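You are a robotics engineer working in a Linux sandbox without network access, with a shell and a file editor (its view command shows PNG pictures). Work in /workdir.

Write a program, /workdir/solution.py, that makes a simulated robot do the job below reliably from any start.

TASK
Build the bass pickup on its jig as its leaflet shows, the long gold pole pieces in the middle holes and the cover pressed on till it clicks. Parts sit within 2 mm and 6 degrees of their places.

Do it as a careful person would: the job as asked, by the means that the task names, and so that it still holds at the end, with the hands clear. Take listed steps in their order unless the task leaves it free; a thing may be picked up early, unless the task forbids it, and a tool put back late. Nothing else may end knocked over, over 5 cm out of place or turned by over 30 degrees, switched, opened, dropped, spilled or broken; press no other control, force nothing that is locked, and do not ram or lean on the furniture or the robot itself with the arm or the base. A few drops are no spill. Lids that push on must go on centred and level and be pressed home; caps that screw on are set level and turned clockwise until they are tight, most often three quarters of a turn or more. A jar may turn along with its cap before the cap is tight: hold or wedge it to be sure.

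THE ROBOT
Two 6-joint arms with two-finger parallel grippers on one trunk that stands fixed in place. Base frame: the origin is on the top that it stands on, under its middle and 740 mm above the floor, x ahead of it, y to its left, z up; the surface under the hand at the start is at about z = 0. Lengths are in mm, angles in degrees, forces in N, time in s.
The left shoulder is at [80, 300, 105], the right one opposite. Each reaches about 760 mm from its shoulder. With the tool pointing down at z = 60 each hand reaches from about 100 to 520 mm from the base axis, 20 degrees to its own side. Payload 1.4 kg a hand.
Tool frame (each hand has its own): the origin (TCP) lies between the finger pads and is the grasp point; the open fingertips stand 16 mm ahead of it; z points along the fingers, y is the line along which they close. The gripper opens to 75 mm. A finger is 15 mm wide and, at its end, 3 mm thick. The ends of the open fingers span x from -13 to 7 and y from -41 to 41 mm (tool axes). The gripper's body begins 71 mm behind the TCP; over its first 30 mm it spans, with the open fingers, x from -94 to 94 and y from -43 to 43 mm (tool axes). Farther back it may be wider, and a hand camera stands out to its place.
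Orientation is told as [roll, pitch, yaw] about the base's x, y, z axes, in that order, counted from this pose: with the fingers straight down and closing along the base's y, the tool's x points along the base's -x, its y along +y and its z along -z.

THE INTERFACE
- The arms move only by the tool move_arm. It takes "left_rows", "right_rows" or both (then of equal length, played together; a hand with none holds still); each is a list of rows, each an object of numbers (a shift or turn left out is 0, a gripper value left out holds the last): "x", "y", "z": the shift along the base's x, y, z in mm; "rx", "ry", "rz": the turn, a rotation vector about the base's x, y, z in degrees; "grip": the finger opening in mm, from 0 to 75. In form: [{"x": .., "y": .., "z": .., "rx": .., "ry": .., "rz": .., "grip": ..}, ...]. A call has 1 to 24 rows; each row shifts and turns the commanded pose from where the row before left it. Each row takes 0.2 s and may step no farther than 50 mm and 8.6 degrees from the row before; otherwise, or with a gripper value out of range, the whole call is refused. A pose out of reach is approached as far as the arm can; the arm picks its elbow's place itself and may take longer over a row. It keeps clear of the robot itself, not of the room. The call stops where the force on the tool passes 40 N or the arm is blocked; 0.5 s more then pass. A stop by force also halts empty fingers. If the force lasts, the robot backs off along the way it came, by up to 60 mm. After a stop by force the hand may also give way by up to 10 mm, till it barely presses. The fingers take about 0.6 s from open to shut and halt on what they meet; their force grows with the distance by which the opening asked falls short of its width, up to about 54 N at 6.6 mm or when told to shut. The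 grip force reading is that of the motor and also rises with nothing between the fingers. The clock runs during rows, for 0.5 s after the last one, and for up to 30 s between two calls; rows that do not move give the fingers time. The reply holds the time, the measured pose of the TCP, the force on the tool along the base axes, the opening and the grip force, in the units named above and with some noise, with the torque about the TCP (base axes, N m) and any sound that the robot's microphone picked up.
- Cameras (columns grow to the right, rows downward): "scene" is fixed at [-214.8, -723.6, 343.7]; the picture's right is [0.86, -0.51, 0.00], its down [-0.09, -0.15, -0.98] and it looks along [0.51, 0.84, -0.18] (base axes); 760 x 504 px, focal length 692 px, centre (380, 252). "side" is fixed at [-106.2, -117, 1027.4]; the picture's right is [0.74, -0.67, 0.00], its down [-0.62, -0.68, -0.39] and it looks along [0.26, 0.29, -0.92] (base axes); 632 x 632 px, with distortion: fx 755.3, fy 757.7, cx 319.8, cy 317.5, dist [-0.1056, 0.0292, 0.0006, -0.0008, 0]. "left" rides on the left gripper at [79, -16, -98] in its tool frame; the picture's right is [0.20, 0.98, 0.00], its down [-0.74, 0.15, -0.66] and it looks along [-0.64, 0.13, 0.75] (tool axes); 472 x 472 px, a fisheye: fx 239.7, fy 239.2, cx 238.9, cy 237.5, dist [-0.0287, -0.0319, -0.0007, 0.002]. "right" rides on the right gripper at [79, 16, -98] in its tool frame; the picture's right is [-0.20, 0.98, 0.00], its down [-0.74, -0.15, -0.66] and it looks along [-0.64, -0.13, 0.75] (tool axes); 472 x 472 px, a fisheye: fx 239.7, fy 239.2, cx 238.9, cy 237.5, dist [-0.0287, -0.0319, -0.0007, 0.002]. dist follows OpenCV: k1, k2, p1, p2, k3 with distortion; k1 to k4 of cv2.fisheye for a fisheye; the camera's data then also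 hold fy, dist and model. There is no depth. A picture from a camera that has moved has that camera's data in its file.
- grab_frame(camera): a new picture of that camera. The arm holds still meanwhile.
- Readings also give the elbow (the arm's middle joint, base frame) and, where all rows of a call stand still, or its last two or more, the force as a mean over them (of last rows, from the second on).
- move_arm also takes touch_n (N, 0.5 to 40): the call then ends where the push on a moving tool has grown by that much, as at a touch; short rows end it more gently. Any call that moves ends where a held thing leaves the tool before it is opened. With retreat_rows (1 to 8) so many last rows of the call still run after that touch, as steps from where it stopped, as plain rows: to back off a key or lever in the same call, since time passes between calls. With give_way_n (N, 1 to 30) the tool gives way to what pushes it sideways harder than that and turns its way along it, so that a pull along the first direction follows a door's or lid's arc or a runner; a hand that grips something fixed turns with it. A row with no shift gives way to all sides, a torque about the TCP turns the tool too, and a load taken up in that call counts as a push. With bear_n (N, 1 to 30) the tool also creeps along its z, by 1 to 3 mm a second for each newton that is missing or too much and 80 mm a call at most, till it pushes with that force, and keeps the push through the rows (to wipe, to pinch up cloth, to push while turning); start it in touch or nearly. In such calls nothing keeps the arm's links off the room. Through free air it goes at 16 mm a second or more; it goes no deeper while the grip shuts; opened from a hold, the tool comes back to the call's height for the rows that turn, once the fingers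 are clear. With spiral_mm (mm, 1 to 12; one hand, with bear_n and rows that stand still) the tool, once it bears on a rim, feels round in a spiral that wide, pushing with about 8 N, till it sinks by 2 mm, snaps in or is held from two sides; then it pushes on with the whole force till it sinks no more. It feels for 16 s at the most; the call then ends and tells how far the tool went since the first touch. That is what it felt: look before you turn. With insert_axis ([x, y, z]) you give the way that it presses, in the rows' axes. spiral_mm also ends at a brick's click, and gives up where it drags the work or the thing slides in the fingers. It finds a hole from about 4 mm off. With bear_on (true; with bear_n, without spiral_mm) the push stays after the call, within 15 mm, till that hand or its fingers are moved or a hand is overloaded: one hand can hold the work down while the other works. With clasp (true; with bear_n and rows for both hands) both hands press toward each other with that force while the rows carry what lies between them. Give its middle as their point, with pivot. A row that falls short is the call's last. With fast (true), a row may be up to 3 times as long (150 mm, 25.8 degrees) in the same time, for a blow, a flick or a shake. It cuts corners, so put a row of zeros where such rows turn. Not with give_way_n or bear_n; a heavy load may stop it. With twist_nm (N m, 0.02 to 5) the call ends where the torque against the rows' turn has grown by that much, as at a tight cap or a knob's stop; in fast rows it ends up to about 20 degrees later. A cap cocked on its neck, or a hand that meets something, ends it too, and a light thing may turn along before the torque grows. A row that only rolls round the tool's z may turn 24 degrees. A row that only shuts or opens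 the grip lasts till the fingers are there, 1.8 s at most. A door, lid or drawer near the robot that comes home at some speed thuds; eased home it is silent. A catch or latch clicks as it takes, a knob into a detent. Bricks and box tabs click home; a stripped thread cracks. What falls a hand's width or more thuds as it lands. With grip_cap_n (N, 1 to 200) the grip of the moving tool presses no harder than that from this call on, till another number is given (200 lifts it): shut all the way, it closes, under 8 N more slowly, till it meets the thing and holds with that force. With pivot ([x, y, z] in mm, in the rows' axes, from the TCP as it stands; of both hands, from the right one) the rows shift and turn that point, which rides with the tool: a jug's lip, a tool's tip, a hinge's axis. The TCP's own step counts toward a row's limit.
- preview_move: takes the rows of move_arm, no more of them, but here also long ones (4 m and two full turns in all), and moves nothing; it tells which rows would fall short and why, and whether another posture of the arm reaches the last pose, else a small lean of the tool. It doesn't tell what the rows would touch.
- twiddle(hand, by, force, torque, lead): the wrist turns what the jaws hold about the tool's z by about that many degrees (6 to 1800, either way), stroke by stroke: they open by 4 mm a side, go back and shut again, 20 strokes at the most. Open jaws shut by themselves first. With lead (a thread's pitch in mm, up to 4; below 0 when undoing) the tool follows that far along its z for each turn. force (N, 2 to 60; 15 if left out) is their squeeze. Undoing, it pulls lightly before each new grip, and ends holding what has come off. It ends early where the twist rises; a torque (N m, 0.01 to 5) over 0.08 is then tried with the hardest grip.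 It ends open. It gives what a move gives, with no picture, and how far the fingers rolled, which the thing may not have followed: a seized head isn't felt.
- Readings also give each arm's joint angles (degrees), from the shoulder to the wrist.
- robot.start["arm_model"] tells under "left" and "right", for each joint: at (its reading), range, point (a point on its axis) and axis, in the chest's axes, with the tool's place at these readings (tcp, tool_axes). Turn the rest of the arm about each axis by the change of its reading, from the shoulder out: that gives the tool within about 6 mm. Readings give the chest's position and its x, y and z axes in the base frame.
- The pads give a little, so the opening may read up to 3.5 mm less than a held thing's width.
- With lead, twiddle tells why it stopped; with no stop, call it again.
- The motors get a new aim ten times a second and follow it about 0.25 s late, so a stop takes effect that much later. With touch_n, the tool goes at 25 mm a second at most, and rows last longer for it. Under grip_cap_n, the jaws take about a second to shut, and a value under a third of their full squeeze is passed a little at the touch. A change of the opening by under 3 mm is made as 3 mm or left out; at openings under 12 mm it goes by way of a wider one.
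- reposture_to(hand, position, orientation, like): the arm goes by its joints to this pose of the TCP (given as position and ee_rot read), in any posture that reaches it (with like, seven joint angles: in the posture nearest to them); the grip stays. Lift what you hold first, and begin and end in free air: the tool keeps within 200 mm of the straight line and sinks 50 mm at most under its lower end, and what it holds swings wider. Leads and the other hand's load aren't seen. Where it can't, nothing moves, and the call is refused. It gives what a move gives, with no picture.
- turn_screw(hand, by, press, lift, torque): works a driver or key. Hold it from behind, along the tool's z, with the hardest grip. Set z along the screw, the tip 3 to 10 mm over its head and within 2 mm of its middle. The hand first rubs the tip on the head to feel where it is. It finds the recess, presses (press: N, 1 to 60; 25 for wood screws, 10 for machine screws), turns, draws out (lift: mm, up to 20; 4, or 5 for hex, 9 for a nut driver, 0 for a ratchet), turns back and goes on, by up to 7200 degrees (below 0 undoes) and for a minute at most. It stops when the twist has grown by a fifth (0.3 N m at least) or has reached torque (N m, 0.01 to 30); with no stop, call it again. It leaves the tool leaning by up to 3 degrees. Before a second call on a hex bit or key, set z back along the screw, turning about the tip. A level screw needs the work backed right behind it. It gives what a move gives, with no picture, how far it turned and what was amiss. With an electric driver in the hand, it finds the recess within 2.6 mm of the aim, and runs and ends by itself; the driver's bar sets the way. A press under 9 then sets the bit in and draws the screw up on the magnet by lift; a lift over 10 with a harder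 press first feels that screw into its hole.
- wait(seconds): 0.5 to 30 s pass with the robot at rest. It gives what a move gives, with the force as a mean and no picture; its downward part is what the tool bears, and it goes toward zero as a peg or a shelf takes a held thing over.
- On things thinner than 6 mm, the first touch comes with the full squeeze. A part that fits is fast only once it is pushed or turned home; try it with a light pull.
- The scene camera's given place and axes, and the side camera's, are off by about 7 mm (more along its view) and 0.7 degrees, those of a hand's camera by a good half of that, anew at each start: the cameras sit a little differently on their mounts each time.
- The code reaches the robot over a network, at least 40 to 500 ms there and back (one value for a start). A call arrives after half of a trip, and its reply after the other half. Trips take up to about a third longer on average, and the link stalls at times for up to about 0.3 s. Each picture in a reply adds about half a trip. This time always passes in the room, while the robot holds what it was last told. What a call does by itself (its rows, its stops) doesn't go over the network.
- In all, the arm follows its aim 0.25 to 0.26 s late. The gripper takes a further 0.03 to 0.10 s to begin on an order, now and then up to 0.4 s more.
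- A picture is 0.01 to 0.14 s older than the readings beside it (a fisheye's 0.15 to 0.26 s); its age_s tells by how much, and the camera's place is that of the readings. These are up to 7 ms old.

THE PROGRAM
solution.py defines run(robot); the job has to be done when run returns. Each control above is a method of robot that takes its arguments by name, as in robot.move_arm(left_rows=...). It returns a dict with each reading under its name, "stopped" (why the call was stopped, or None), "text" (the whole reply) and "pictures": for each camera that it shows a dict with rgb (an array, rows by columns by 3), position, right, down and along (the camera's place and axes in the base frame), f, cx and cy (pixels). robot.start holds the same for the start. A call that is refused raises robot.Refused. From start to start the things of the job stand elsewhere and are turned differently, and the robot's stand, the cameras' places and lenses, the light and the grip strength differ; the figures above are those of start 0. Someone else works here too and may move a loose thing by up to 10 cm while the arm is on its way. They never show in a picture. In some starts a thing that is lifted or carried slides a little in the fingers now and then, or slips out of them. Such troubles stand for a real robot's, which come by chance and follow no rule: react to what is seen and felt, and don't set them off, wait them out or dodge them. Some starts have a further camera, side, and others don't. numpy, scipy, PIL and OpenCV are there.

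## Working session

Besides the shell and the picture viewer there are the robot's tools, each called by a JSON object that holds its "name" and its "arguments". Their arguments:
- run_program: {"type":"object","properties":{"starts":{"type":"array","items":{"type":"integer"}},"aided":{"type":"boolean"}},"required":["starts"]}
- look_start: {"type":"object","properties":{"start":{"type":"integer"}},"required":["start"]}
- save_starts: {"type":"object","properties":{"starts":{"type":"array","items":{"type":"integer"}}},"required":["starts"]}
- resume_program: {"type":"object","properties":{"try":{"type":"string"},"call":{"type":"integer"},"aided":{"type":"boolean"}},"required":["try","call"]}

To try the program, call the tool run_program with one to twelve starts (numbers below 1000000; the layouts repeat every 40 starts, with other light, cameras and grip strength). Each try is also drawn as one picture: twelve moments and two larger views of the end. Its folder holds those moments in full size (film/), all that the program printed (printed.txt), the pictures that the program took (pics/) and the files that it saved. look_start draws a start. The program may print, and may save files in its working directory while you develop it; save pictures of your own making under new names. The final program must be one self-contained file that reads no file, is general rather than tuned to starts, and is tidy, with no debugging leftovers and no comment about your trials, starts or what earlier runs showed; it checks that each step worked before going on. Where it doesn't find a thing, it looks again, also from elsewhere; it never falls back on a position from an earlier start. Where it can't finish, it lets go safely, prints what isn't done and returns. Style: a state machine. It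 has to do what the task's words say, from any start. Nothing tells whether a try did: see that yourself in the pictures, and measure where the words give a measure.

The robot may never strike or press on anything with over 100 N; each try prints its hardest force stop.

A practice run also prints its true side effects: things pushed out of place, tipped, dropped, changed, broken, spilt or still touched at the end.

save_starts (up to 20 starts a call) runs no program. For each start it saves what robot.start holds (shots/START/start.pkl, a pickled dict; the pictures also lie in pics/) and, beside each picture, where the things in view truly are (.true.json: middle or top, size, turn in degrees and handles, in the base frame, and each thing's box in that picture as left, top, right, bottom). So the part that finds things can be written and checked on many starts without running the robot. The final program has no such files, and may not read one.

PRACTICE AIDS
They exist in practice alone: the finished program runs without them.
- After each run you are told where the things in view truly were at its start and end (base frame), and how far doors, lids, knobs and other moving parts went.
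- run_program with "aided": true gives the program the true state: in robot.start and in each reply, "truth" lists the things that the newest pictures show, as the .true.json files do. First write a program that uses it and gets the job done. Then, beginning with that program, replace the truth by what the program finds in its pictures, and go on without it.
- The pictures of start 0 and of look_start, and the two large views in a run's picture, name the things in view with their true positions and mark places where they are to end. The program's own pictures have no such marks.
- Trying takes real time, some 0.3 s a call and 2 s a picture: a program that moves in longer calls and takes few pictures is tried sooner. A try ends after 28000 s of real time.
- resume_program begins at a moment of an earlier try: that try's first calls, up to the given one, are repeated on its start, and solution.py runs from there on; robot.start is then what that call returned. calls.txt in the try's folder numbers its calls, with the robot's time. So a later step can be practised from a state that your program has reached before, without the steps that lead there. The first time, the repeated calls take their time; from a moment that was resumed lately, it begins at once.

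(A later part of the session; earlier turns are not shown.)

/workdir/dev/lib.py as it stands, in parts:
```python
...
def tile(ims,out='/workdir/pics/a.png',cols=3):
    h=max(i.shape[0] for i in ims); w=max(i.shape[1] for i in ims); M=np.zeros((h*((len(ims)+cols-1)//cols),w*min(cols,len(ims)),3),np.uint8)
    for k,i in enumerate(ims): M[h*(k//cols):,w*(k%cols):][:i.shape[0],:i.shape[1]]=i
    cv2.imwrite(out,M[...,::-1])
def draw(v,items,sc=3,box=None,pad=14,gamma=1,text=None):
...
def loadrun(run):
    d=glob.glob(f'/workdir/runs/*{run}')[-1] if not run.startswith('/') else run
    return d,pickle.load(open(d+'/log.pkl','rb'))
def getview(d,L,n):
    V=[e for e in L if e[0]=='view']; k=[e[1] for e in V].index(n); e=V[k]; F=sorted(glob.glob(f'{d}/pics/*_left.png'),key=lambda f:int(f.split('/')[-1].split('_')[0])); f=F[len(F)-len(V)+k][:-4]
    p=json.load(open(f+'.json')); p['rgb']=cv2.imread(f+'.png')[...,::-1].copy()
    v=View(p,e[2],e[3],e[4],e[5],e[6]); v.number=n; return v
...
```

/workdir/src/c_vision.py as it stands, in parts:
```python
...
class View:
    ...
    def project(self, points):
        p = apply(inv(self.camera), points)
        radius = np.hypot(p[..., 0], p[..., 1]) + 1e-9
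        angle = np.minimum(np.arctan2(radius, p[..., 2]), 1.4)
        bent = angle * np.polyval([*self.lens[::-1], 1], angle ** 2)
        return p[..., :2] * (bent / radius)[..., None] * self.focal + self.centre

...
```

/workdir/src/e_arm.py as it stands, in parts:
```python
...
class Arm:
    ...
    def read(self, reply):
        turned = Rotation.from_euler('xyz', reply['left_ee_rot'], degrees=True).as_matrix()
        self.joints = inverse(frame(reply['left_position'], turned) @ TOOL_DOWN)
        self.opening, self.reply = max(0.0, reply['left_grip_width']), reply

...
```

View /workdir/pics/a.png

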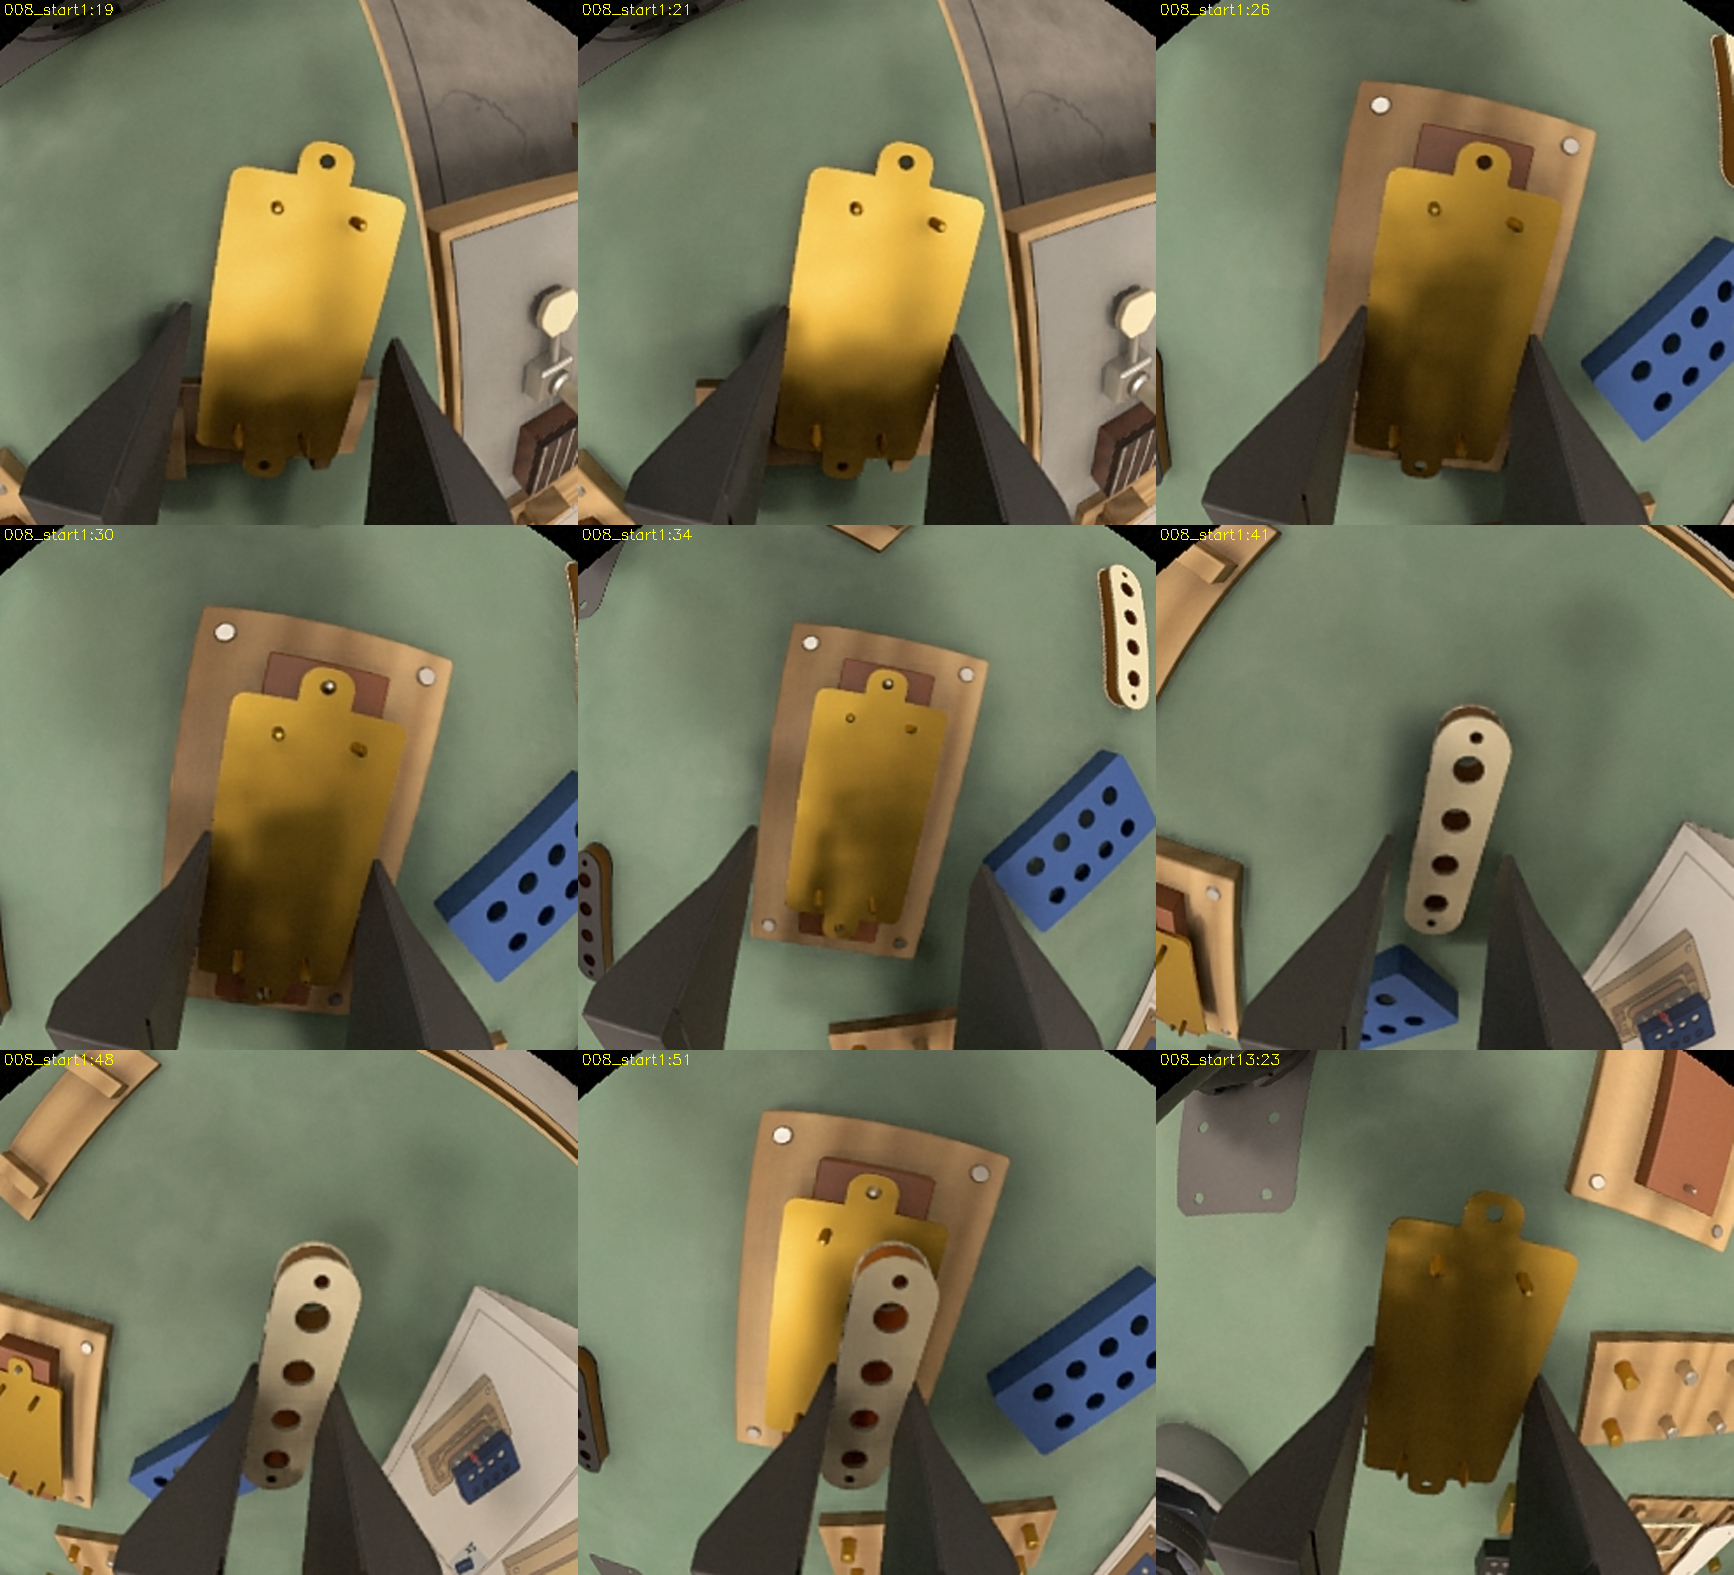

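```bash
cd /workdir; echo "
if os.path.exists('/workdir/pics/a.png'): os.remove('/workdir/pics/a.png')" >> dev/lib.py; cat > /tmp/t.py <<'E'
exec(open('/workdir/dev/lib.py').read())
ims=[]
def crop(run,n,P,r=60,sc=6):
    d,L=loadrun(run); v=getview(d,L,n); u=v.project(np.array([P],float))[0].astype(int); b=np.clip(np.r_[u-r,u+r],0,472)
    ims.append(draw(v,[],sc,b,gamma=.7,text=f'{run}:{n}'))
for n in(37,39,48): crop('008_start1',n,(273,140,28),48)
d,L=loadrun('008_start13'); ns=[e[1] for e in L if e[0]=='view']; print(ns[:8])
for n in ns[2:5]: crop('008_start13',n,(158,171,3),72,4)
tile(ims,cols=3)
E
python /tmp/t.py
```

```text
[2, 3, 5, 7, 9, 12, 14, 16]
```

View /workdir/pics/a.png

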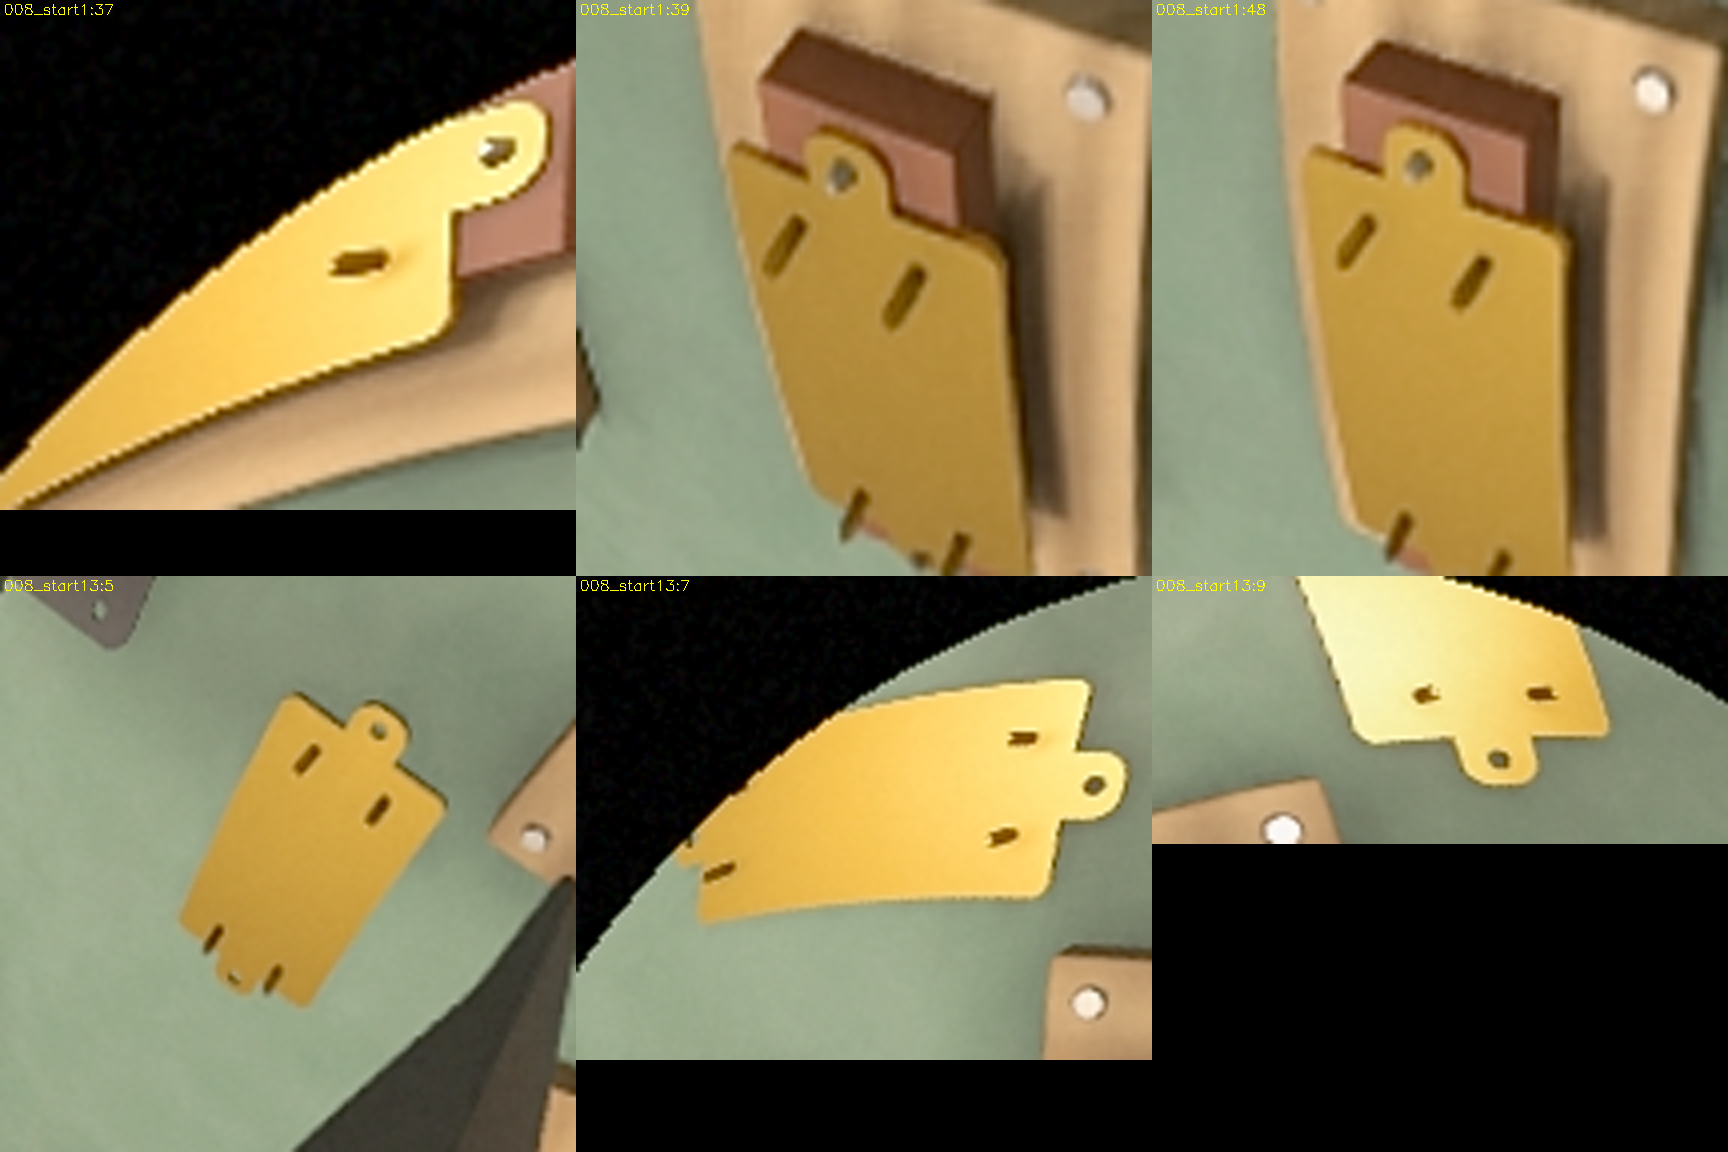

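```bash
cd /workdir && ls -la . src dev runs && cat src/a_geometry.py src/b_shapes.py
```

```text
.:
total 100
drwxr-xr-x  8 agent agent  4096 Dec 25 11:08 .
drwxr-xr-x 22 root  root   4096 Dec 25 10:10 ..
-rw-r--r--  1 agent agent   504 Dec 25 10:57 build.py
drwxr-xr-x  2 agent agent  4096 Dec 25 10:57 dev
-rw-r--r--  1 agent agent   778 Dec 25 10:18 lst.py
drwxr-xr-x  2 agent agent  4096 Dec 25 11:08 pics
drwxr-xr-x 16 agent agent  4096 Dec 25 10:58 runs
drwxr-xr-x 42 agent agent  4096 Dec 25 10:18 shots
-rw-r--r--  1 agent agent 54859 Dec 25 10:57 solution.py
drwxr-xr-x  2 agent agent  4096 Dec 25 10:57 src
drwxr-xr-x  3 agent agent  4096 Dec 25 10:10 start0
-rw-r--r--  1 agent agent   785 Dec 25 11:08 v.py

dev:
total 88
drwxr-xr-x 2 agent agent 4096 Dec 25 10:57 .
drwxr-xr-x 8 agent agent 4096 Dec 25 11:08 ..
-rw-r--r-- 1 agent agent 1295 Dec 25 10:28 base0.py
-rw-r--r-- 1 agent agent 3880 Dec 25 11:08 debug.py
-rw-r--r-- 1 agent agent 3842 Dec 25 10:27 fit0.py
-rw-r--r-- 1 agent agent   56 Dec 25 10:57 h1.py
-rw-r--r-- 1 agent agent 1202 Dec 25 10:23 kin0.py
-rw-r--r-- 1 agent agent 2615 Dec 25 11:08 lib.py
-rw-r--r-- 1 agent agent  663 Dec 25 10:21 mont.py
-rw-r--r-- 1 agent agent 4901 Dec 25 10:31 shapes.pkl
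-rw-r--r-- 1 agent agent  761 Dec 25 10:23 t1.py
-rw-r--r-- 1 agent agent 2392 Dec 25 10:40 t10.py
-rw-r--r-- 1 agent agent  548 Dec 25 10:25 t2.py
-rw-r--r-- 1 agent agent  902 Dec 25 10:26 t3.py
-rw-r--r-- 1 agent agent  718 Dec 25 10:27 t4.py
-rw-r--r-- 1 agent agent 1024 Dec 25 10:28 t5.py
-rw-r--r-- 1 agent agent 1105 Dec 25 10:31 t6.py
-rw-r--r-- 1 agent agent 3006 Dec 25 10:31 t7.py
-rw-r--r-- 1 agent agent  408 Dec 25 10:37 t8.py
-rw-r--r-- 1 agent agent 1038 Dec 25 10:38 t9.py
-rw-r--r-- 1 agent agent 1501 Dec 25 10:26 vis0.py

runs:
total 64
drwxr-xr-x 16 agent agent 4096 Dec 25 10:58 .
drwxr-xr-x  8 agent agent 4096 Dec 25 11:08 ..
drwxr-xr-x  4 agent agent 4096 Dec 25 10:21 003_start1
drwxr-xr-x  4 agent agent 4096 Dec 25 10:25 004_start1
drwxr-xr-x  4 agent agent 4096 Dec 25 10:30 005_start1
drwxr-xr-x  4 agent agent 4096 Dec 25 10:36 006_start0
drwxr-xr-x  4 agent agent 4096 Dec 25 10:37 006_start13
drwxr-xr-x  4 agent agent 4096 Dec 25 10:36 006_start2
drwxr-xr-x  4 agent agent 4096 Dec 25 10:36 006_start24
drwxr-xr-x  4 agent agent 4096 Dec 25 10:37 006_start28
drwxr-xr-x  4 agent agent 4096 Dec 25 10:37 006_start34
drwxr-xr-x  4 agent agent 4096 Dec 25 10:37 006_start39
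drwxr-xr-x  4 agent agent 4096 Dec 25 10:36 006_start6
drwxr-xr-x  4 agent agent 4096 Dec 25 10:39 007_start34
drwxr-xr-x  4 agent agent 4096 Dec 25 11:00 008_start1
drwxr-xr-x  4 agent agent 4096 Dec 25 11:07 008_start13

src:
total 76
drwxr-xr-x 2 agent agent  4096 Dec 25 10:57 .
drwxr-xr-x 8 agent agent  4096 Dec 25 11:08 ..
-rw-r--r-- 1 agent agent  2217 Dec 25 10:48 a_geometry.py
-rw-r--r-- 1 agent agent  8218 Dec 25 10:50 b_shapes.py
-rw-r--r-- 1 agent agent 12138 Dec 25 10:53 c_vision.py
-rw-r--r-- 1 agent agent  1949 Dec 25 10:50 d_kinematics.py
-rw-r--r-- 1 agent agent  4389 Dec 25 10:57 e_arm.py
-rw-r--r-- 1 agent agent  5526 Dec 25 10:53 f_sight.py
-rw-r--r-- 1 agent agent  3542 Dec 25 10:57 g_plan.py
-rw-r--r-- 1 agent agent 12849 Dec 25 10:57 h_job.py
"""Builds the bass pickup on its jig with the left arm and its hand camera.

Order of the leaflet: baseplate, cream coil (far side), black coil (near side), four short
silver poles (outer holes), four long gold poles (middle holes), cover pressed till it clicks.

The arm's readings are too coarse for these fits, so every fine move is steered by a picture
that shows both the part and its goal. Lengths are in mm, angles in degrees, poses are 4 x 4.
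"""
import itertools
from collections import namedtuple
from functools import cached_property, lru_cache

import cv2
import numpy as np
from numpy.linalg import inv, norm
from scipy.spatial import ConvexHull
from scipy.spatial.transform import Rotation

# ------------------------------------------------------------------------------- geometry


def frame(position=(0, 0, 0), rotation=np.eye(3)):
    pose = np.eye(4)
    pose[:3, :3], pose[:3, 3] = rotation, position
    return pose


def shift(x=0, y=0, z=0):
    return frame((x, y, z))


def turn(axis, degrees):
    i, j = {'x': (1, 2), 'y': (2, 0), 'z': (0, 1)}[axis]
    c, s = np.cos(np.radians(degrees)), np.sin(np.radians(degrees))
    pose = np.eye(4)
    pose[i, i], pose[i, j], pose[j, i], pose[j, j] = c, -s, s, c
    return pose


def twist(v):
    """The pose for a shift v[:3] and a rotation vector v[3:]."""
    return frame(v[:3], cv2.Rodrigues(np.radians(np.array(v[3:], float)))[0])


def untwist(pose):
    return np.r_[pose[:3, 3], Rotation.from_matrix(pose[:3, :3]).as_rotvec(degrees=True)]


def apply(pose, points):
    return np.asarray(points, float) @ pose[:3, :3].T + pose[:3, 3]


def unit(v):
    return v / (norm(v, axis=-1, keepdims=True) + 1e-12)


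def tilt_of(pose):
    return np.degrees(np.arccos(np.clip(pose[2, 2], -1, 1)))


def yaw_of(pose):
    return np.degrees(np.arctan2(pose[1, 0], pose[0, 0]))


def levelled(pose):
    return shift(*pose[:3, 3]) @ turn('z', yaw_of(pose))


def nearest_half_turn(pose, like):
    """Of the two equal poses of a symmetric thing, the one that is turned as `like` is."""
    return pose if pose[:3, 0] @ like[:3, 0] >= 0 else pose @ turn('z', 180)


def ramp(value, low, high):
    return np.clip((value - low) / (high - low), 0, 1)


# --------------------------------------------------------------------------------- shapes


class Shape:
    """What a rigid thing shows to a camera, and the room it takes.

    edges: points with their tangents; solids: convex bodies as planes; posts: round bodies
    (foot, top, radius), whose outline depends on the eye; spots: (colour, points on a face).
    """

    def __init__(self, edges=np.zeros((0, 6)), solids=(), posts=(), spots=()):
        self.edges, self.solids = edges, list(solids)
        self.posts, self.spots = list(posts), list(spots)

    def __add__(self, other):
        return Shape(np.vstack([self.edges, other.edges]), self.solids + other.solids,
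                     self.posts + other.posts, self.spots + other.spots)

    def at(self, pose):
        return Shape(np.c_[apply(pose, self.edges[:, :3]), self.edges[:, 3:] @ pose[:3, :3].T],
                     [planes @ inv(pose) for planes in self.solids],
                     [(apply(pose, a), apply(pose, b), r) for a, b, r in self.posts],
                     [(colour, apply(pose, points)) for colour, points in self.spots])

    def outline(self, eye):
        found = [self.edges]
        for foot, top, radius in self.posts:
            if norm(eye - foot) < norm(eye - top):
                foot, top = top, foot
            side = unit(np.cross(top - foot, eye - top))
            near = unit(np.cross(side, top - foot))
            found += [line(foot + s * radius * side, top + s * radius * side, 2, 0.5) for s in (-1, 1)]
            a = np.radians(np.linspace(-70, 70, 3 + int(1.5 * radius)))[:, None]
            spoke, tangent = np.cos(a) * near + np.sin(a) * side, np.cos(a) * side - np.sin(a) * near
            found += [np.c_[foot + radius * spoke, tangent], np.c_[top - radius * spoke, tangent]]
        return np.vstack(found)


def total(shapes):
    return sum(shapes, Shape())


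def line(a, b, step=3.5, margin=1.5):
    a, b = np.array(a, float), np.array(b, float)
    length, tangent = norm(b - a), unit(b - a)
    along = np.linspace(margin, length - margin, max(2, round((length - 2 * margin) / step) + 1))
    return np.c_[a + along[:, None] * tangent, np.tile(tangent, (len(along), 1))]


def arc(x, y, z, radius, start=0, sweep=360):
    count = max(1, round(sweep / 360 * (6 + 1.7 * radius)))
    a = np.radians(start + sweep * (np.arange(count) + 0.5) / count)
    c, s = np.cos(a), np.sin(a)
    return np.c_[x + radius * c, y + radius * s, z + 0 * a, -s, c, 0 * a]


def hull(points):
    return np.unique(ConvexHull(points).equations.round(4), axis=0)


def rounded(length, width, corner):
    """The corners of a polygon that follows a rectangle with round corners."""
    a = np.radians([q * 90 + k for q in range(4) for k in (0, 30, 60, 90)])
    centres = np.repeat([(1, 1), (-1, 1), (-1, -1), (1, -1)], 4, 0) * [length / 2 - corner, width / 2 - corner]
    return centres + corner * np.c_[np.cos(a), np.sin(a)]


def prism(polygon, bottom, top):
    return hull([(x, y, z) for x, y in polygon for z in (bottom, top)])


def slab(length, width, bottom, top, corner=0.0):
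    x, y, edges = length / 2 - corner, width / 2 - corner, []
    for z in (bottom, top):
        for s in (-1, 1):
            edges.append(line((-x, s * width / 2, z), (x, s * width / 2, z)))
            if y > 2:
                edges.append(line((s * length / 2, -y, z), (s * length / 2, y, z)))
        if corner > 0:
            edges += [arc(sx * x, sy * y, z, corner, 90 * q, 90)
                      for q, (sx, sy) in enumerate([(1, 1), (-1, 1), (-1, -1), (1, -1)])]
    return Shape(np.vstack(edges), [prism(rounded(length, width, corner), bottom, top)])


def rings(centres, z, radius):
    return Shape(np.vstack([arc(x, y, z, radius) for x, y in centres]))


def post(x, y, bottom, top, radius):
    return Shape(solids=[prism(rounded(2 * radius, 2 * radius, radius) + (x, y), bottom, top)],
                 posts=[(np.array([x, y, bottom], float), np.array([x, y, top], float), radius)])


def paint(colour, xs, ys, z):
    return Shape(spots=[(colour, np.array([(x, y, z) for x in xs for y in ys], float))])


def grid(xs, ys):
    return list(itertools.product(xs, ys))


HOLES = (-28.5, -9.5, 9.5, 28.5)
ROW, PIN = 12.0, 39.5
PLATE_THICKNESS, COIL_HEIGHT, COVER_HEIGHT, JIG_HEIGHT = 2.5, 16.0, 19.0, 25.0
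POLE_RADIUS, POLE_CHAMFER, POLE_LENGTH = 4.75, 0.9, {'silver': 20.0, 'gold': 22.0}
RACK_SLOTS, RACK_FLOOR = grid((-60, -20, 20, 60), (-21, 21)), 6.0


def plate_shape():
    body, ears = slab(100, 54, 0, PLATE_THICKNESS, 4.3), slab(124, 16, 0, PLATE_THICKNESS, 6.3)
    body.edges = body.edges[np.abs(body.edges[:, 1]) > 10]
    ears.edges = ears.edges[np.abs(ears.edges[:, 0]) > 52]
    return (body + ears + rings(grid((-56, 56), [0]), PLATE_THICKNESS, 2.35)
            + total(post(x, y, PLATE_THICKNESS, 13.6, 1.55) for x, y in grid((-PIN, PIN), (-ROW, ROW)))
            + paint('brass', range(-45, 46, 15), (-22, 0, 22), PLATE_THICKNESS))


def coil_shape(colour):
    return (slab(92, 22.9, 0.3, COIL_HEIGHT, 11.45) + rings(grid(HOLES, [0]), COIL_HEIGHT, 4.95)
            + rings(grid((-PIN, PIN), [0]), COIL_HEIGHT, 2.1)
            + paint(colour, (-36, -19, 0, 19, 36), (-6, 6), COIL_HEIGHT))


def pole_shape(metal):
    return post(0, 0, POLE_CHAMFER, POLE_LENGTH[metal] - POLE_CHAMFER, POLE_RADIUS)


def rack_shape(metals):
    """The rack with the poles that `metals` names for its slots."""
    return (slab(155, 75, 0, 12) + paint('wood', range(-70, 71, 20), (-32, 0, 32), 12)
            + total(pole_shape(m).at(shift(x, y, RACK_FLOOR)) for (x, y), m in zip(RACK_SLOTS, metals) if m))


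JIG = (slab(163.7, 91.7, 0, 10) + slab(132, 39, 10, JIG_HEIGHT) + rings(grid((-72, 72), (-36, 36)), 12.5, 2.95)
       + paint('brown', range(-48, 49, 16), (-12, 12), JIG_HEIGHT) + paint('wood', range(-60, 61, 20), (-40, 40), 10))
COVER = (slab(98, 52.3, 0, COVER_HEIGHT, 3.2) + rings(grid(HOLES, (-ROW, ROW)), COVER_HEIGHT, 5.55)
         + paint('blue', (-42, -19, 0, 19, 42), (-21, 0, 21), COVER_HEIGHT))

Kind = namedtuple('Kind', 'shape colour size corner face')
KINDS = {
    'jig': Kind(JIG, 'brown', (132, 39), 0, JIG_HEIGHT),
    'baseplate': Kind(plate_shape(), 'brass', (106, 54), 10, 14),
    'cream coil': Kind(coil_shape('cream'), 'cream', (92, 23), 11.5, COIL_HEIGHT),
    'black coil': Kind(coil_shape('black'), 'black', (92, 23), 11.5, COIL_HEIGHT),
    'rack': Kind(rack_shape(()), 'wood', (155, 75), 0, 12),
    'cover': Kind(COVER, 'blue', (98, 52), 3.5, COVER_HEIGHT),
}

FINGER_TIP = 16.0
FINGER_CORNERS = np.array([(7.5, 0, 16), (7.5, 3, 16), (-4, 0, 16), (-4, 3, 16), (6, 26, -49), (9, 4, -62),
                           (6, 26, -71), (-92, 4, -71), (-92, 8, -71)], float)
FINGER_OUTLINE = np.array([[(7.5, 1, 16), (7.5, 2, 16)], [(7.8, 3.25, 13), (7.5, 7.1, -8)],
                           [(7.3, 9.8, -16), (6.3, 22.4, -44)], [(5.3, 0.05, 16), (-1.7, 0.05, 16)],
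                           [(-8.7, -0.15, 11), (-43.7, 2.35, -24)]])
PALM = hull(list(itertools.product((-94, 16), (-66, 66), (-64, -130))))


def both_fingers(points, opening):
    return [(points + (0, opening / 2, 0)) * (1, side, 1) for side in (-1, 1)]


@lru_cache(64)
def hand_solids(opening):
    return Shape(solids=[hull(corners) for corners in both_fingers(FINGER_CORNERS, opening)] + [PALM])


OPEN_FINGERS = Shape(np.vstack([line(a, b, min(3, norm(b - a) / 3), 0)
                                for finger in both_fingers(FINGER_OUTLINE, 75) for a, b in finger]))


def hidden(points, eye, solids, margin=0.0):
    """Which points have a solid, grown by `margin`, between them and the eye."""
    result = np.zeros(len(points), bool)
    rays = points - eye
    last = 1 - 0.5 / norm(rays, axis=1)
    for planes in solids:
        rate = rays @ planes[:, :3].T + 1e-9
        cross = -(planes[:, :3] @ eye + planes[:, 3] - margin) / rate
        enter = np.where(rate < 0, cross, 0).max(1)
        result |= enter < np.minimum(np.where(rate > 0, cross, 1).min(1), last)
    return result


def depth_in(points, solids):
    """How deep each point lies in the nearest solid; negative outside."""
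    return np.max([-(points @ p[:, :3].T + p[:, 3]).max(1) for p in solids], axis=0)
```

```bash
cd /workdir && cat src/c_vision.py src/d_kinematics.py
```

```text
# --------------------------------------------------------------------------------- vision

# Ranges of (log green/red, log green/blue, log green), each counted from the green table top.
COLOURS = {
    'cream': ((-0.37, -0.12), (-0.10, 0.20), (0.05, 9)),
    'black': ((-0.42, -0.09), (-0.36, 0.02), (-9, -0.15)),
    'blue': ((-0.18, 9), (-9, -0.36), (-9, 9)),
    'wood': ((-0.60, -0.30), (0.08, 0.46), (-1.1, 9)),
    'brown': ((-0.95, -0.48), (-0.10, 0.32), (-1.4, 0.3)),
    'brass': ((-0.70, -0.08), (0.42, 9), (-1.2, 9)),
    'table': ((-0.09, 0.09), (-0.11, 0.11), (-9, 9)),
}
DIRECTIONS = 8


class Sighting(namedtuple('Sighting', 'pose support colour seen doubt')):
    """A fitted pose; the shares of its edges found, of its colour matched and of it in view; its covariance."""

    @property
    def quality(self):
        return self.support * min(1, self.colour + 0.3) * min(1, self.seen + 0.5)


class View:
    """One fisheye picture, with the pose of the hand and of the camera in the room."""

    def __init__(self, picture, joints, hand, mount, opening, table_tone):
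        self.image = picture['rgb'].astype(np.float32)
        self.focal = np.array([picture['f'], picture['fy']])
        self.centre = np.array([picture['cx'], picture['cy']])
        self.lens = picture['dist']
        self.joints, self.hand, self.mount = joints, hand, mount
        self.fingers = hand_solids(round(opening, 1))
        logs = np.log(cv2.GaussianBlur(self.image, (0, 0), 0.8) + 6)
        tone = np.dstack([logs[..., 1] - logs[..., 0], logs[..., 1] - logs[..., 2], logs[..., 1]])
        green = tone[:300][(tone[:300] > (0.04, 0.05, np.log(45))).all(2)]
        enough = table_tone is None or len(green) > 8000
        self.table_tone = np.median(green, axis=0) if enough else table_tone
        self.tone = tone - self.table_tone
        self.cache = {}

    @property
    def camera(self):
        return self.hand @ self.mount

    @property
    def eye(self):
        return self.camera[:3, 3]

    def project(self, points):
        p = apply(inv(self.camera), points)
        radius = np.hypot(p[..., 0], p[..., 1]) + 1e-9
        angle = np.minimum(np.arctan2(radius, p[..., 2]), 1.4)
        bent = angle * np.polyval([*self.lens[::-1], 1], angle ** 2)
        return p[..., :2] * (bent / radius)[..., None] * self.focal + self.centre

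    def shows(self, points, blockers=(), margin=1.5):
        """Which points lie in the picture, clear of the fingers and of the blocking solids."""
        pixels = self.project(points)
        inside = ((norm(pixels - self.centre, axis=1) < 240) & (pixels.min(1) > 3)
                  & (pixels.max(1) < len(self.image) - 4))
        solids = self.fingers.at(self.hand).solids + list(blockers)
        return inside & ~hidden(points, self.eye, solids, margin)

    def likeness(self, colour):
        """How well each pixel fits a colour, from 0 to 1."""
        if colour not in self.cache:
            low, high = np.array(COLOURS[colour], np.float32).T
            inside = np.minimum(self.tone - low, high - self.tone) / np.float32([0.08, 0.1, 0.25])
            self.cache[colour] = np.clip(inside.min(2) + 0.5, 0, 1).astype(np.float32)
        return self.cache[colour]

    def edge_maps(self, blur):
        """How much of an edge lies at each pixel, for each direction of its normal."""
        if blur not in self.cache:
            if blur == 0:
                soft = np.sqrt(cv2.GaussianBlur(self.image, (0, 0), 1) + 10)
                gx, gy = (cv2.Sobel(soft, -1, *order, scale=1 / 8) for order in ((1, 0), (0, 1)))
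                xx, xy, yy = (gx * gx).sum(2), (gx * gy).sum(2), (gy * gy).sum(2)
                scale = 1 / (xx + yy + 0.04)
                doubled = np.arange(DIRECTIONS) * 2 * np.pi / DIRECTIONS
                maps = [np.maximum(float(np.cos(a)) * (xx - yy) + float(np.sin(a)) * 2 * xy, 0) * scale
                        for a in doubled]
            else:
                maps = [cv2.GaussianBlur(m, (0, 0), blur) for m in self.edge_maps(0)]
            self.cache[blur] = np.array(maps)
        return self.cache[blur]

    @cached_property
    def light(self):
        """The picture in linear light, where blur doesn't shift an edge."""
        return cv2.GaussianBlur(self.image ** 2, (0, 0), 0.6)

    def nearest_edges(self, pixels, normals, reach):
        """How far along its normal each pixel has a clear edge, and whether it has one."""
        steps = np.arange(-reach - 1, reach + 1.01, 0.5)
        across = normals[:, ::-1] * (-1, 1)
        profile = sum(sample(self.light, (pixels + side * across)[:, None] + steps[:, None] * normals[:, None],
                             cv2.INTER_CUBIC) for side in (-0.8, 0, 0.8)) / 3
        level = np.sqrt(np.abs(profile.mean(1, keepdims=True)) + 100)
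        slope = norm((profile[:, 2:] - profile[:, :-2]) / (2 * level), axis=2)
        peak = (slope[:, 1:-1] >= slope[:, 2:]) & (slope[:, 1:-1] >= slope[:, :-2])
        merit = peak * np.sqrt(slope[:, 1:-1]) * np.exp(-0.7 * (steps[2:-2] / reach) ** 2)
        best, rows = merit.argmax(1) + 1, np.arange(len(pixels))
        before, top, after = (slope[rows, best + k] for k in (-1, 0, 1))
        offset = steps[best + 1] + 0.25 * (before - after) / np.minimum(before - 2 * top + after, -1e-6)
        clear = (merit.max(1) > 0) & (top > 2.5 + 0.02 * level.mean((1, 2)))
        return np.where(clear, offset, 0), clear


def sample(image, pixels, how=cv2.INTER_LINEAR):
    pixels = np.asarray(pixels, np.float32)
    return cv2.remap(image, pixels[..., 0], pixels[..., 1], how)


def visible_parts(view, shape, pose, blockers):
    """The edges and spots of a shape that the camera sees, and their share of what faces it."""
    eye = apply(inv(pose), view.eye)
    edges = shape.outline(eye)
    edges = edges[~hidden(edges[:, :3], eye, shape.solids, -0.15)]
    shown = view.shows(apply(pose, edges[:, :3]), blockers)
    spots = [(colour, points[view.shows(apply(pose, points), blockers) & ~hidden(points, eye, shape.solids, -0.15)])
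             for colour, points in shape.spots]
    return edges[shown], [s for s in spots if len(s[1])], shown.mean()


def image_edges(view, pose, edges):
    pixels = view.project(apply(pose, edges[:, :3]))
    tangents = unit(view.project(apply(pose, edges[:, :3] + 0.2 * edges[:, 3:])) - pixels)
    return pixels, tangents[:, ::-1] * (-1, 1)


def image_motion(view, pose, points):
    """The points' pixels, and how they move with each of the pose's six freedoms."""
    pixels = view.project(apply(pose, points))
    moved = [view.project(apply(pose @ twist(step), points)) for step in 0.01 * np.eye(6)]
    return pixels, (np.stack(moved, axis=-1) - pixels[..., None]) / 0.01


def lock_on(view, shape, guess, scatter, blockers):
    """A coarse search around a guess: tries many poses and narrows in on the best."""
    chance, pose, prior, last = np.random.default_rng(0), guess, inv(scatter), len(view.image) - 1
    for _ in range(9):
        edges, spots, _ = visible_parts(view, shape, pose, blockers)
        if len(edges) < 12:
            break
        edges = edges[::1 + len(edges) // 150]
        normals = image_edges(view, pose, edges)[1]
        bins = np.rint(np.arctan2(normals[:, 1], normals[:, 0]) / np.pi * DIRECTIONS).astype(int) % DIRECTIONS
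        pixels, motion = image_motion(view, pose, np.vstack([edges[:, :3]] + [s[1] for s in spots]))
        tries = chance.multivariate_normal(np.zeros(6), scatter, 900, method='cholesky')
        moves = (tries @ motion.reshape(-1, 6).T).reshape(len(tries), -1, 2)
        wander = moves.std(0).mean()
        if wander < 0.8:
            break
        u, v = np.clip(np.rint(pixels + moves), 0, last).astype(int).transpose(2, 0, 1)
        maps = view.edge_maps(3 if wander > 6 else 1.5 if wander > 2.5 else 0)
        merit = maps[bins, v[:, :len(edges)], u[:, :len(edges)]].mean(1)
        first = len(edges)
        for colour, points in spots:
            own = slice(first, first + len(points))
            merit += 0.25 * view.likeness(colour)[v[:, own], u[:, own]].sum(1) / (u.shape[1] - len(edges))
            first += len(points)
        strayed = untwist(inv(guess) @ pose) + tries
        merit -= 0.003 * (strayed @ prior * strayed).sum(1)
        best = tries[np.argsort(-merit)[:25]]
        pose, scatter = pose @ twist(best.mean(0)), 0.9 * np.cov(best.T) + 0.1 * scatter
    return pose


def fit(view, shape, guess, spread, blockers=(), depth=0.0):
    """Fits a shape's edges to the picture.

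    `spread` tells how unsure the guess is in its six freedoms, `depth` how much more along the sight line.
    """
    along = np.r_[depth * unit(apply(inv(guess), view.eye)), 0, 0, 0]
    scatter = np.diag(np.square(spread)) + np.outer(along, along)
    pose, prior = lock_on(view, shape, guess, scatter, blockers), inv(scatter)
    for reach in (3, 2.5, 2, 1.5):
        edges, spots, seen = visible_parts(view, shape, pose, blockers)
        if len(edges) < 12:
            return Sighting(guess, 0, 0, 0, scatter)
        pixels, normals = image_edges(view, pose, edges)
        offsets, clear = view.nearest_edges(pixels, normals, reach)
        gaps = pixels[None] - pixels[:, None]
        beside = np.abs((gaps * normals[:, None]).sum(2))
        crowded = ((beside > 0.8) & (beside < 3) & (norm(gaps, axis=2) < 4.5)
                   & (np.abs(normals @ normals.T) > 0.96)).any(1)
        trust = np.where(crowded, 0.2, 1.0)
        rates = (image_motion(view, pose, edges[:, :3])[1] * normals[..., None]).sum(1)
        strayed, step = untwist(inv(guess) @ pose), np.zeros(6)
        for _ in range(5):
            weights = trust * clear / (1 + ((offsets - rates @ step) / (reach / 4)) ** 2)
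            doubt = inv(rates.T @ (rates * weights[:, None]) + prior)
            step = doubt @ (rates.T @ (weights * offsets) - prior @ strayed)
        pose = pose @ twist(step)
    support = np.average(clear & (np.abs(offsets - rates @ step) < 0.7), weights=trust)
    matches = [sample(view.likeness(colour), view.project(apply(pose, points))[None])[0] for colour, points in spots]
    return Sighting(pose, support, np.concatenate(matches).mean() if matches else 1.0, seen, doubt)


MAP_STEP, MAP_TURNS = 2.5, range(0, 180, 9)


@lru_cache(None)
def templates(name):
    """A thing's top face from above at each turn: plus inside, minus in a band around it."""
    kind, result = KINDS[name], []
    half = int((np.hypot(*kind.size) / 2 + 9) / MAP_STEP)
    for yaw in MAP_TURNS:
        masks = []
        for grow in (-2, 4, 16):
            polygon = rounded(kind.size[0] + grow, kind.size[1] + grow, max(0, kind.corner + grow / 2))
            polygon = polygon @ turn('z', yaw)[:2, :2].T / MAP_STEP + half - 0.5 / 16
            mask = np.zeros((2 * half + 1, 2 * half + 1), np.float32)
            masks.append(cv2.fillConvexPoly(mask, np.rint(polygon * 16).astype(np.int32), 1, shift=4))
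        band = masks[2] - masks[1]
        result.append(masks[0] / masks[0].sum() - band / band.sum())
    return result


def candidates(view, name, count=3):
    """Level poses at which the colour of a thing forms its outline on the table."""
    kind, axis = KINDS[name], np.arange(-380, 380, MAP_STEP)
    middle = view.eye[:2] + 120 * view.camera[:2, 2]
    x, y = np.meshgrid(axis + middle[0], axis + middle[1])
    points = np.dstack([x, y, np.full_like(x, kind.face)])
    coarse = points[::2, ::2]
    shown = view.shows(coarse.reshape(-1, 3)).reshape(coarse.shape[:2]).repeat(2, 0).repeat(2, 1)
    shown &= norm(points[..., :2] - view.eye[:2], axis=2) < 2.4 * view.eye[2]
    evidence = np.where(shown, sample(view.likeness(kind.colour), view.project(points)), 0.2)
    scores = np.array([cv2.filter2D(evidence.astype(np.float32), -1, t) for t in templates(name)])
    best, found = scores.max(0), []
    while len(found) < count and best.max() > 0.25:
        at = np.unravel_index(best.argmax(), best.shape)
        found.append(shift(x[at], y[at]) @ turn('z', MAP_TURNS[scores[:, at[0], at[1]].argmax()]))
        best[np.hypot(x - x[at], y - y[at]) < 35] = 0
    return found


# ----------------------------------------------------------------------------- kinematics

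ARM_BASE = np.array([60.0, 300.0, 105.0])
UPPER_ARM, FOREARM, WRIST_LINK, TOOL = 264.0, (-60.0, 0, 245.0), 74.0, (44.0, 0, 166.3)
LOWEST = np.array([-148, -88, 2, -88, 2, -118.0])
HIGHEST = np.array([173, 118, 175, 88, 178, 118.0])
TOOL_DOWN = turn('y', 180)
CAMERA_MOUNT = shift(79.4, -16.4, -97.7) @ turn('z', 78.3) @ turn('x', -41.05)


def forward(q):
    return (shift(*ARM_BASE) @ turn('z', -q[0]) @ shift(20) @ turn('y', q[1]) @ shift(z=UPPER_ARM)
            @ turn('y', q[2]) @ shift(*FOREARM) @ turn('y', q[3]) @ shift(z=WRIST_LINK)
            @ turn('x', 90 - q[4]) @ turn('z', -q[5]) @ shift(*TOOL))


def bend(reach, height):
    """Shoulder and elbow angles that bring the forearm's end to a place in the arm's plane."""
    length = norm(FOREARM)
    elbow = np.arccos(np.clip((reach ** 2 + height ** 2 - UPPER_ARM ** 2 - length ** 2)
                              / (2 * UPPER_ARM * length), -1, 1))
    shoulder = np.arctan2(reach, height) - np.arctan2(length * np.sin(elbow), UPPER_ARM + length * np.cos(elbow))
    return np.degrees([shoulder, elbow + np.arctan2(-FOREARM[0], FOREARM[2])])


def inverse(pose):
    wrist = apply(pose, np.negative(TOOL)) - ARM_BASE
    heading = np.degrees(np.arctan2(wrist[1], wrist[0]))
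    heading -= 360 * (heading > 167)
    pitch, roll, spin = Rotation.from_matrix((turn('z', -heading) @ pose)[:3, :3]).as_euler('YXZ', degrees=True)
    pitch %= 360
    shoulder, elbow = bend(np.hypot(*wrist[:2]) - 20 - WRIST_LINK * np.sin(np.radians(pitch)),
                           wrist[2] - WRIST_LINK * np.cos(np.radians(pitch)))
    return np.array([-heading, shoulder, elbow, pitch - shoulder - elbow, 90 - roll, -spin])


def joint_room(q):
    """Degrees left to the nearest joint limit, counting a nearly straight elbow as one."""
    return min((q - LOWEST).min(), (HIGHEST - q).min(), q[2] - 20)
```

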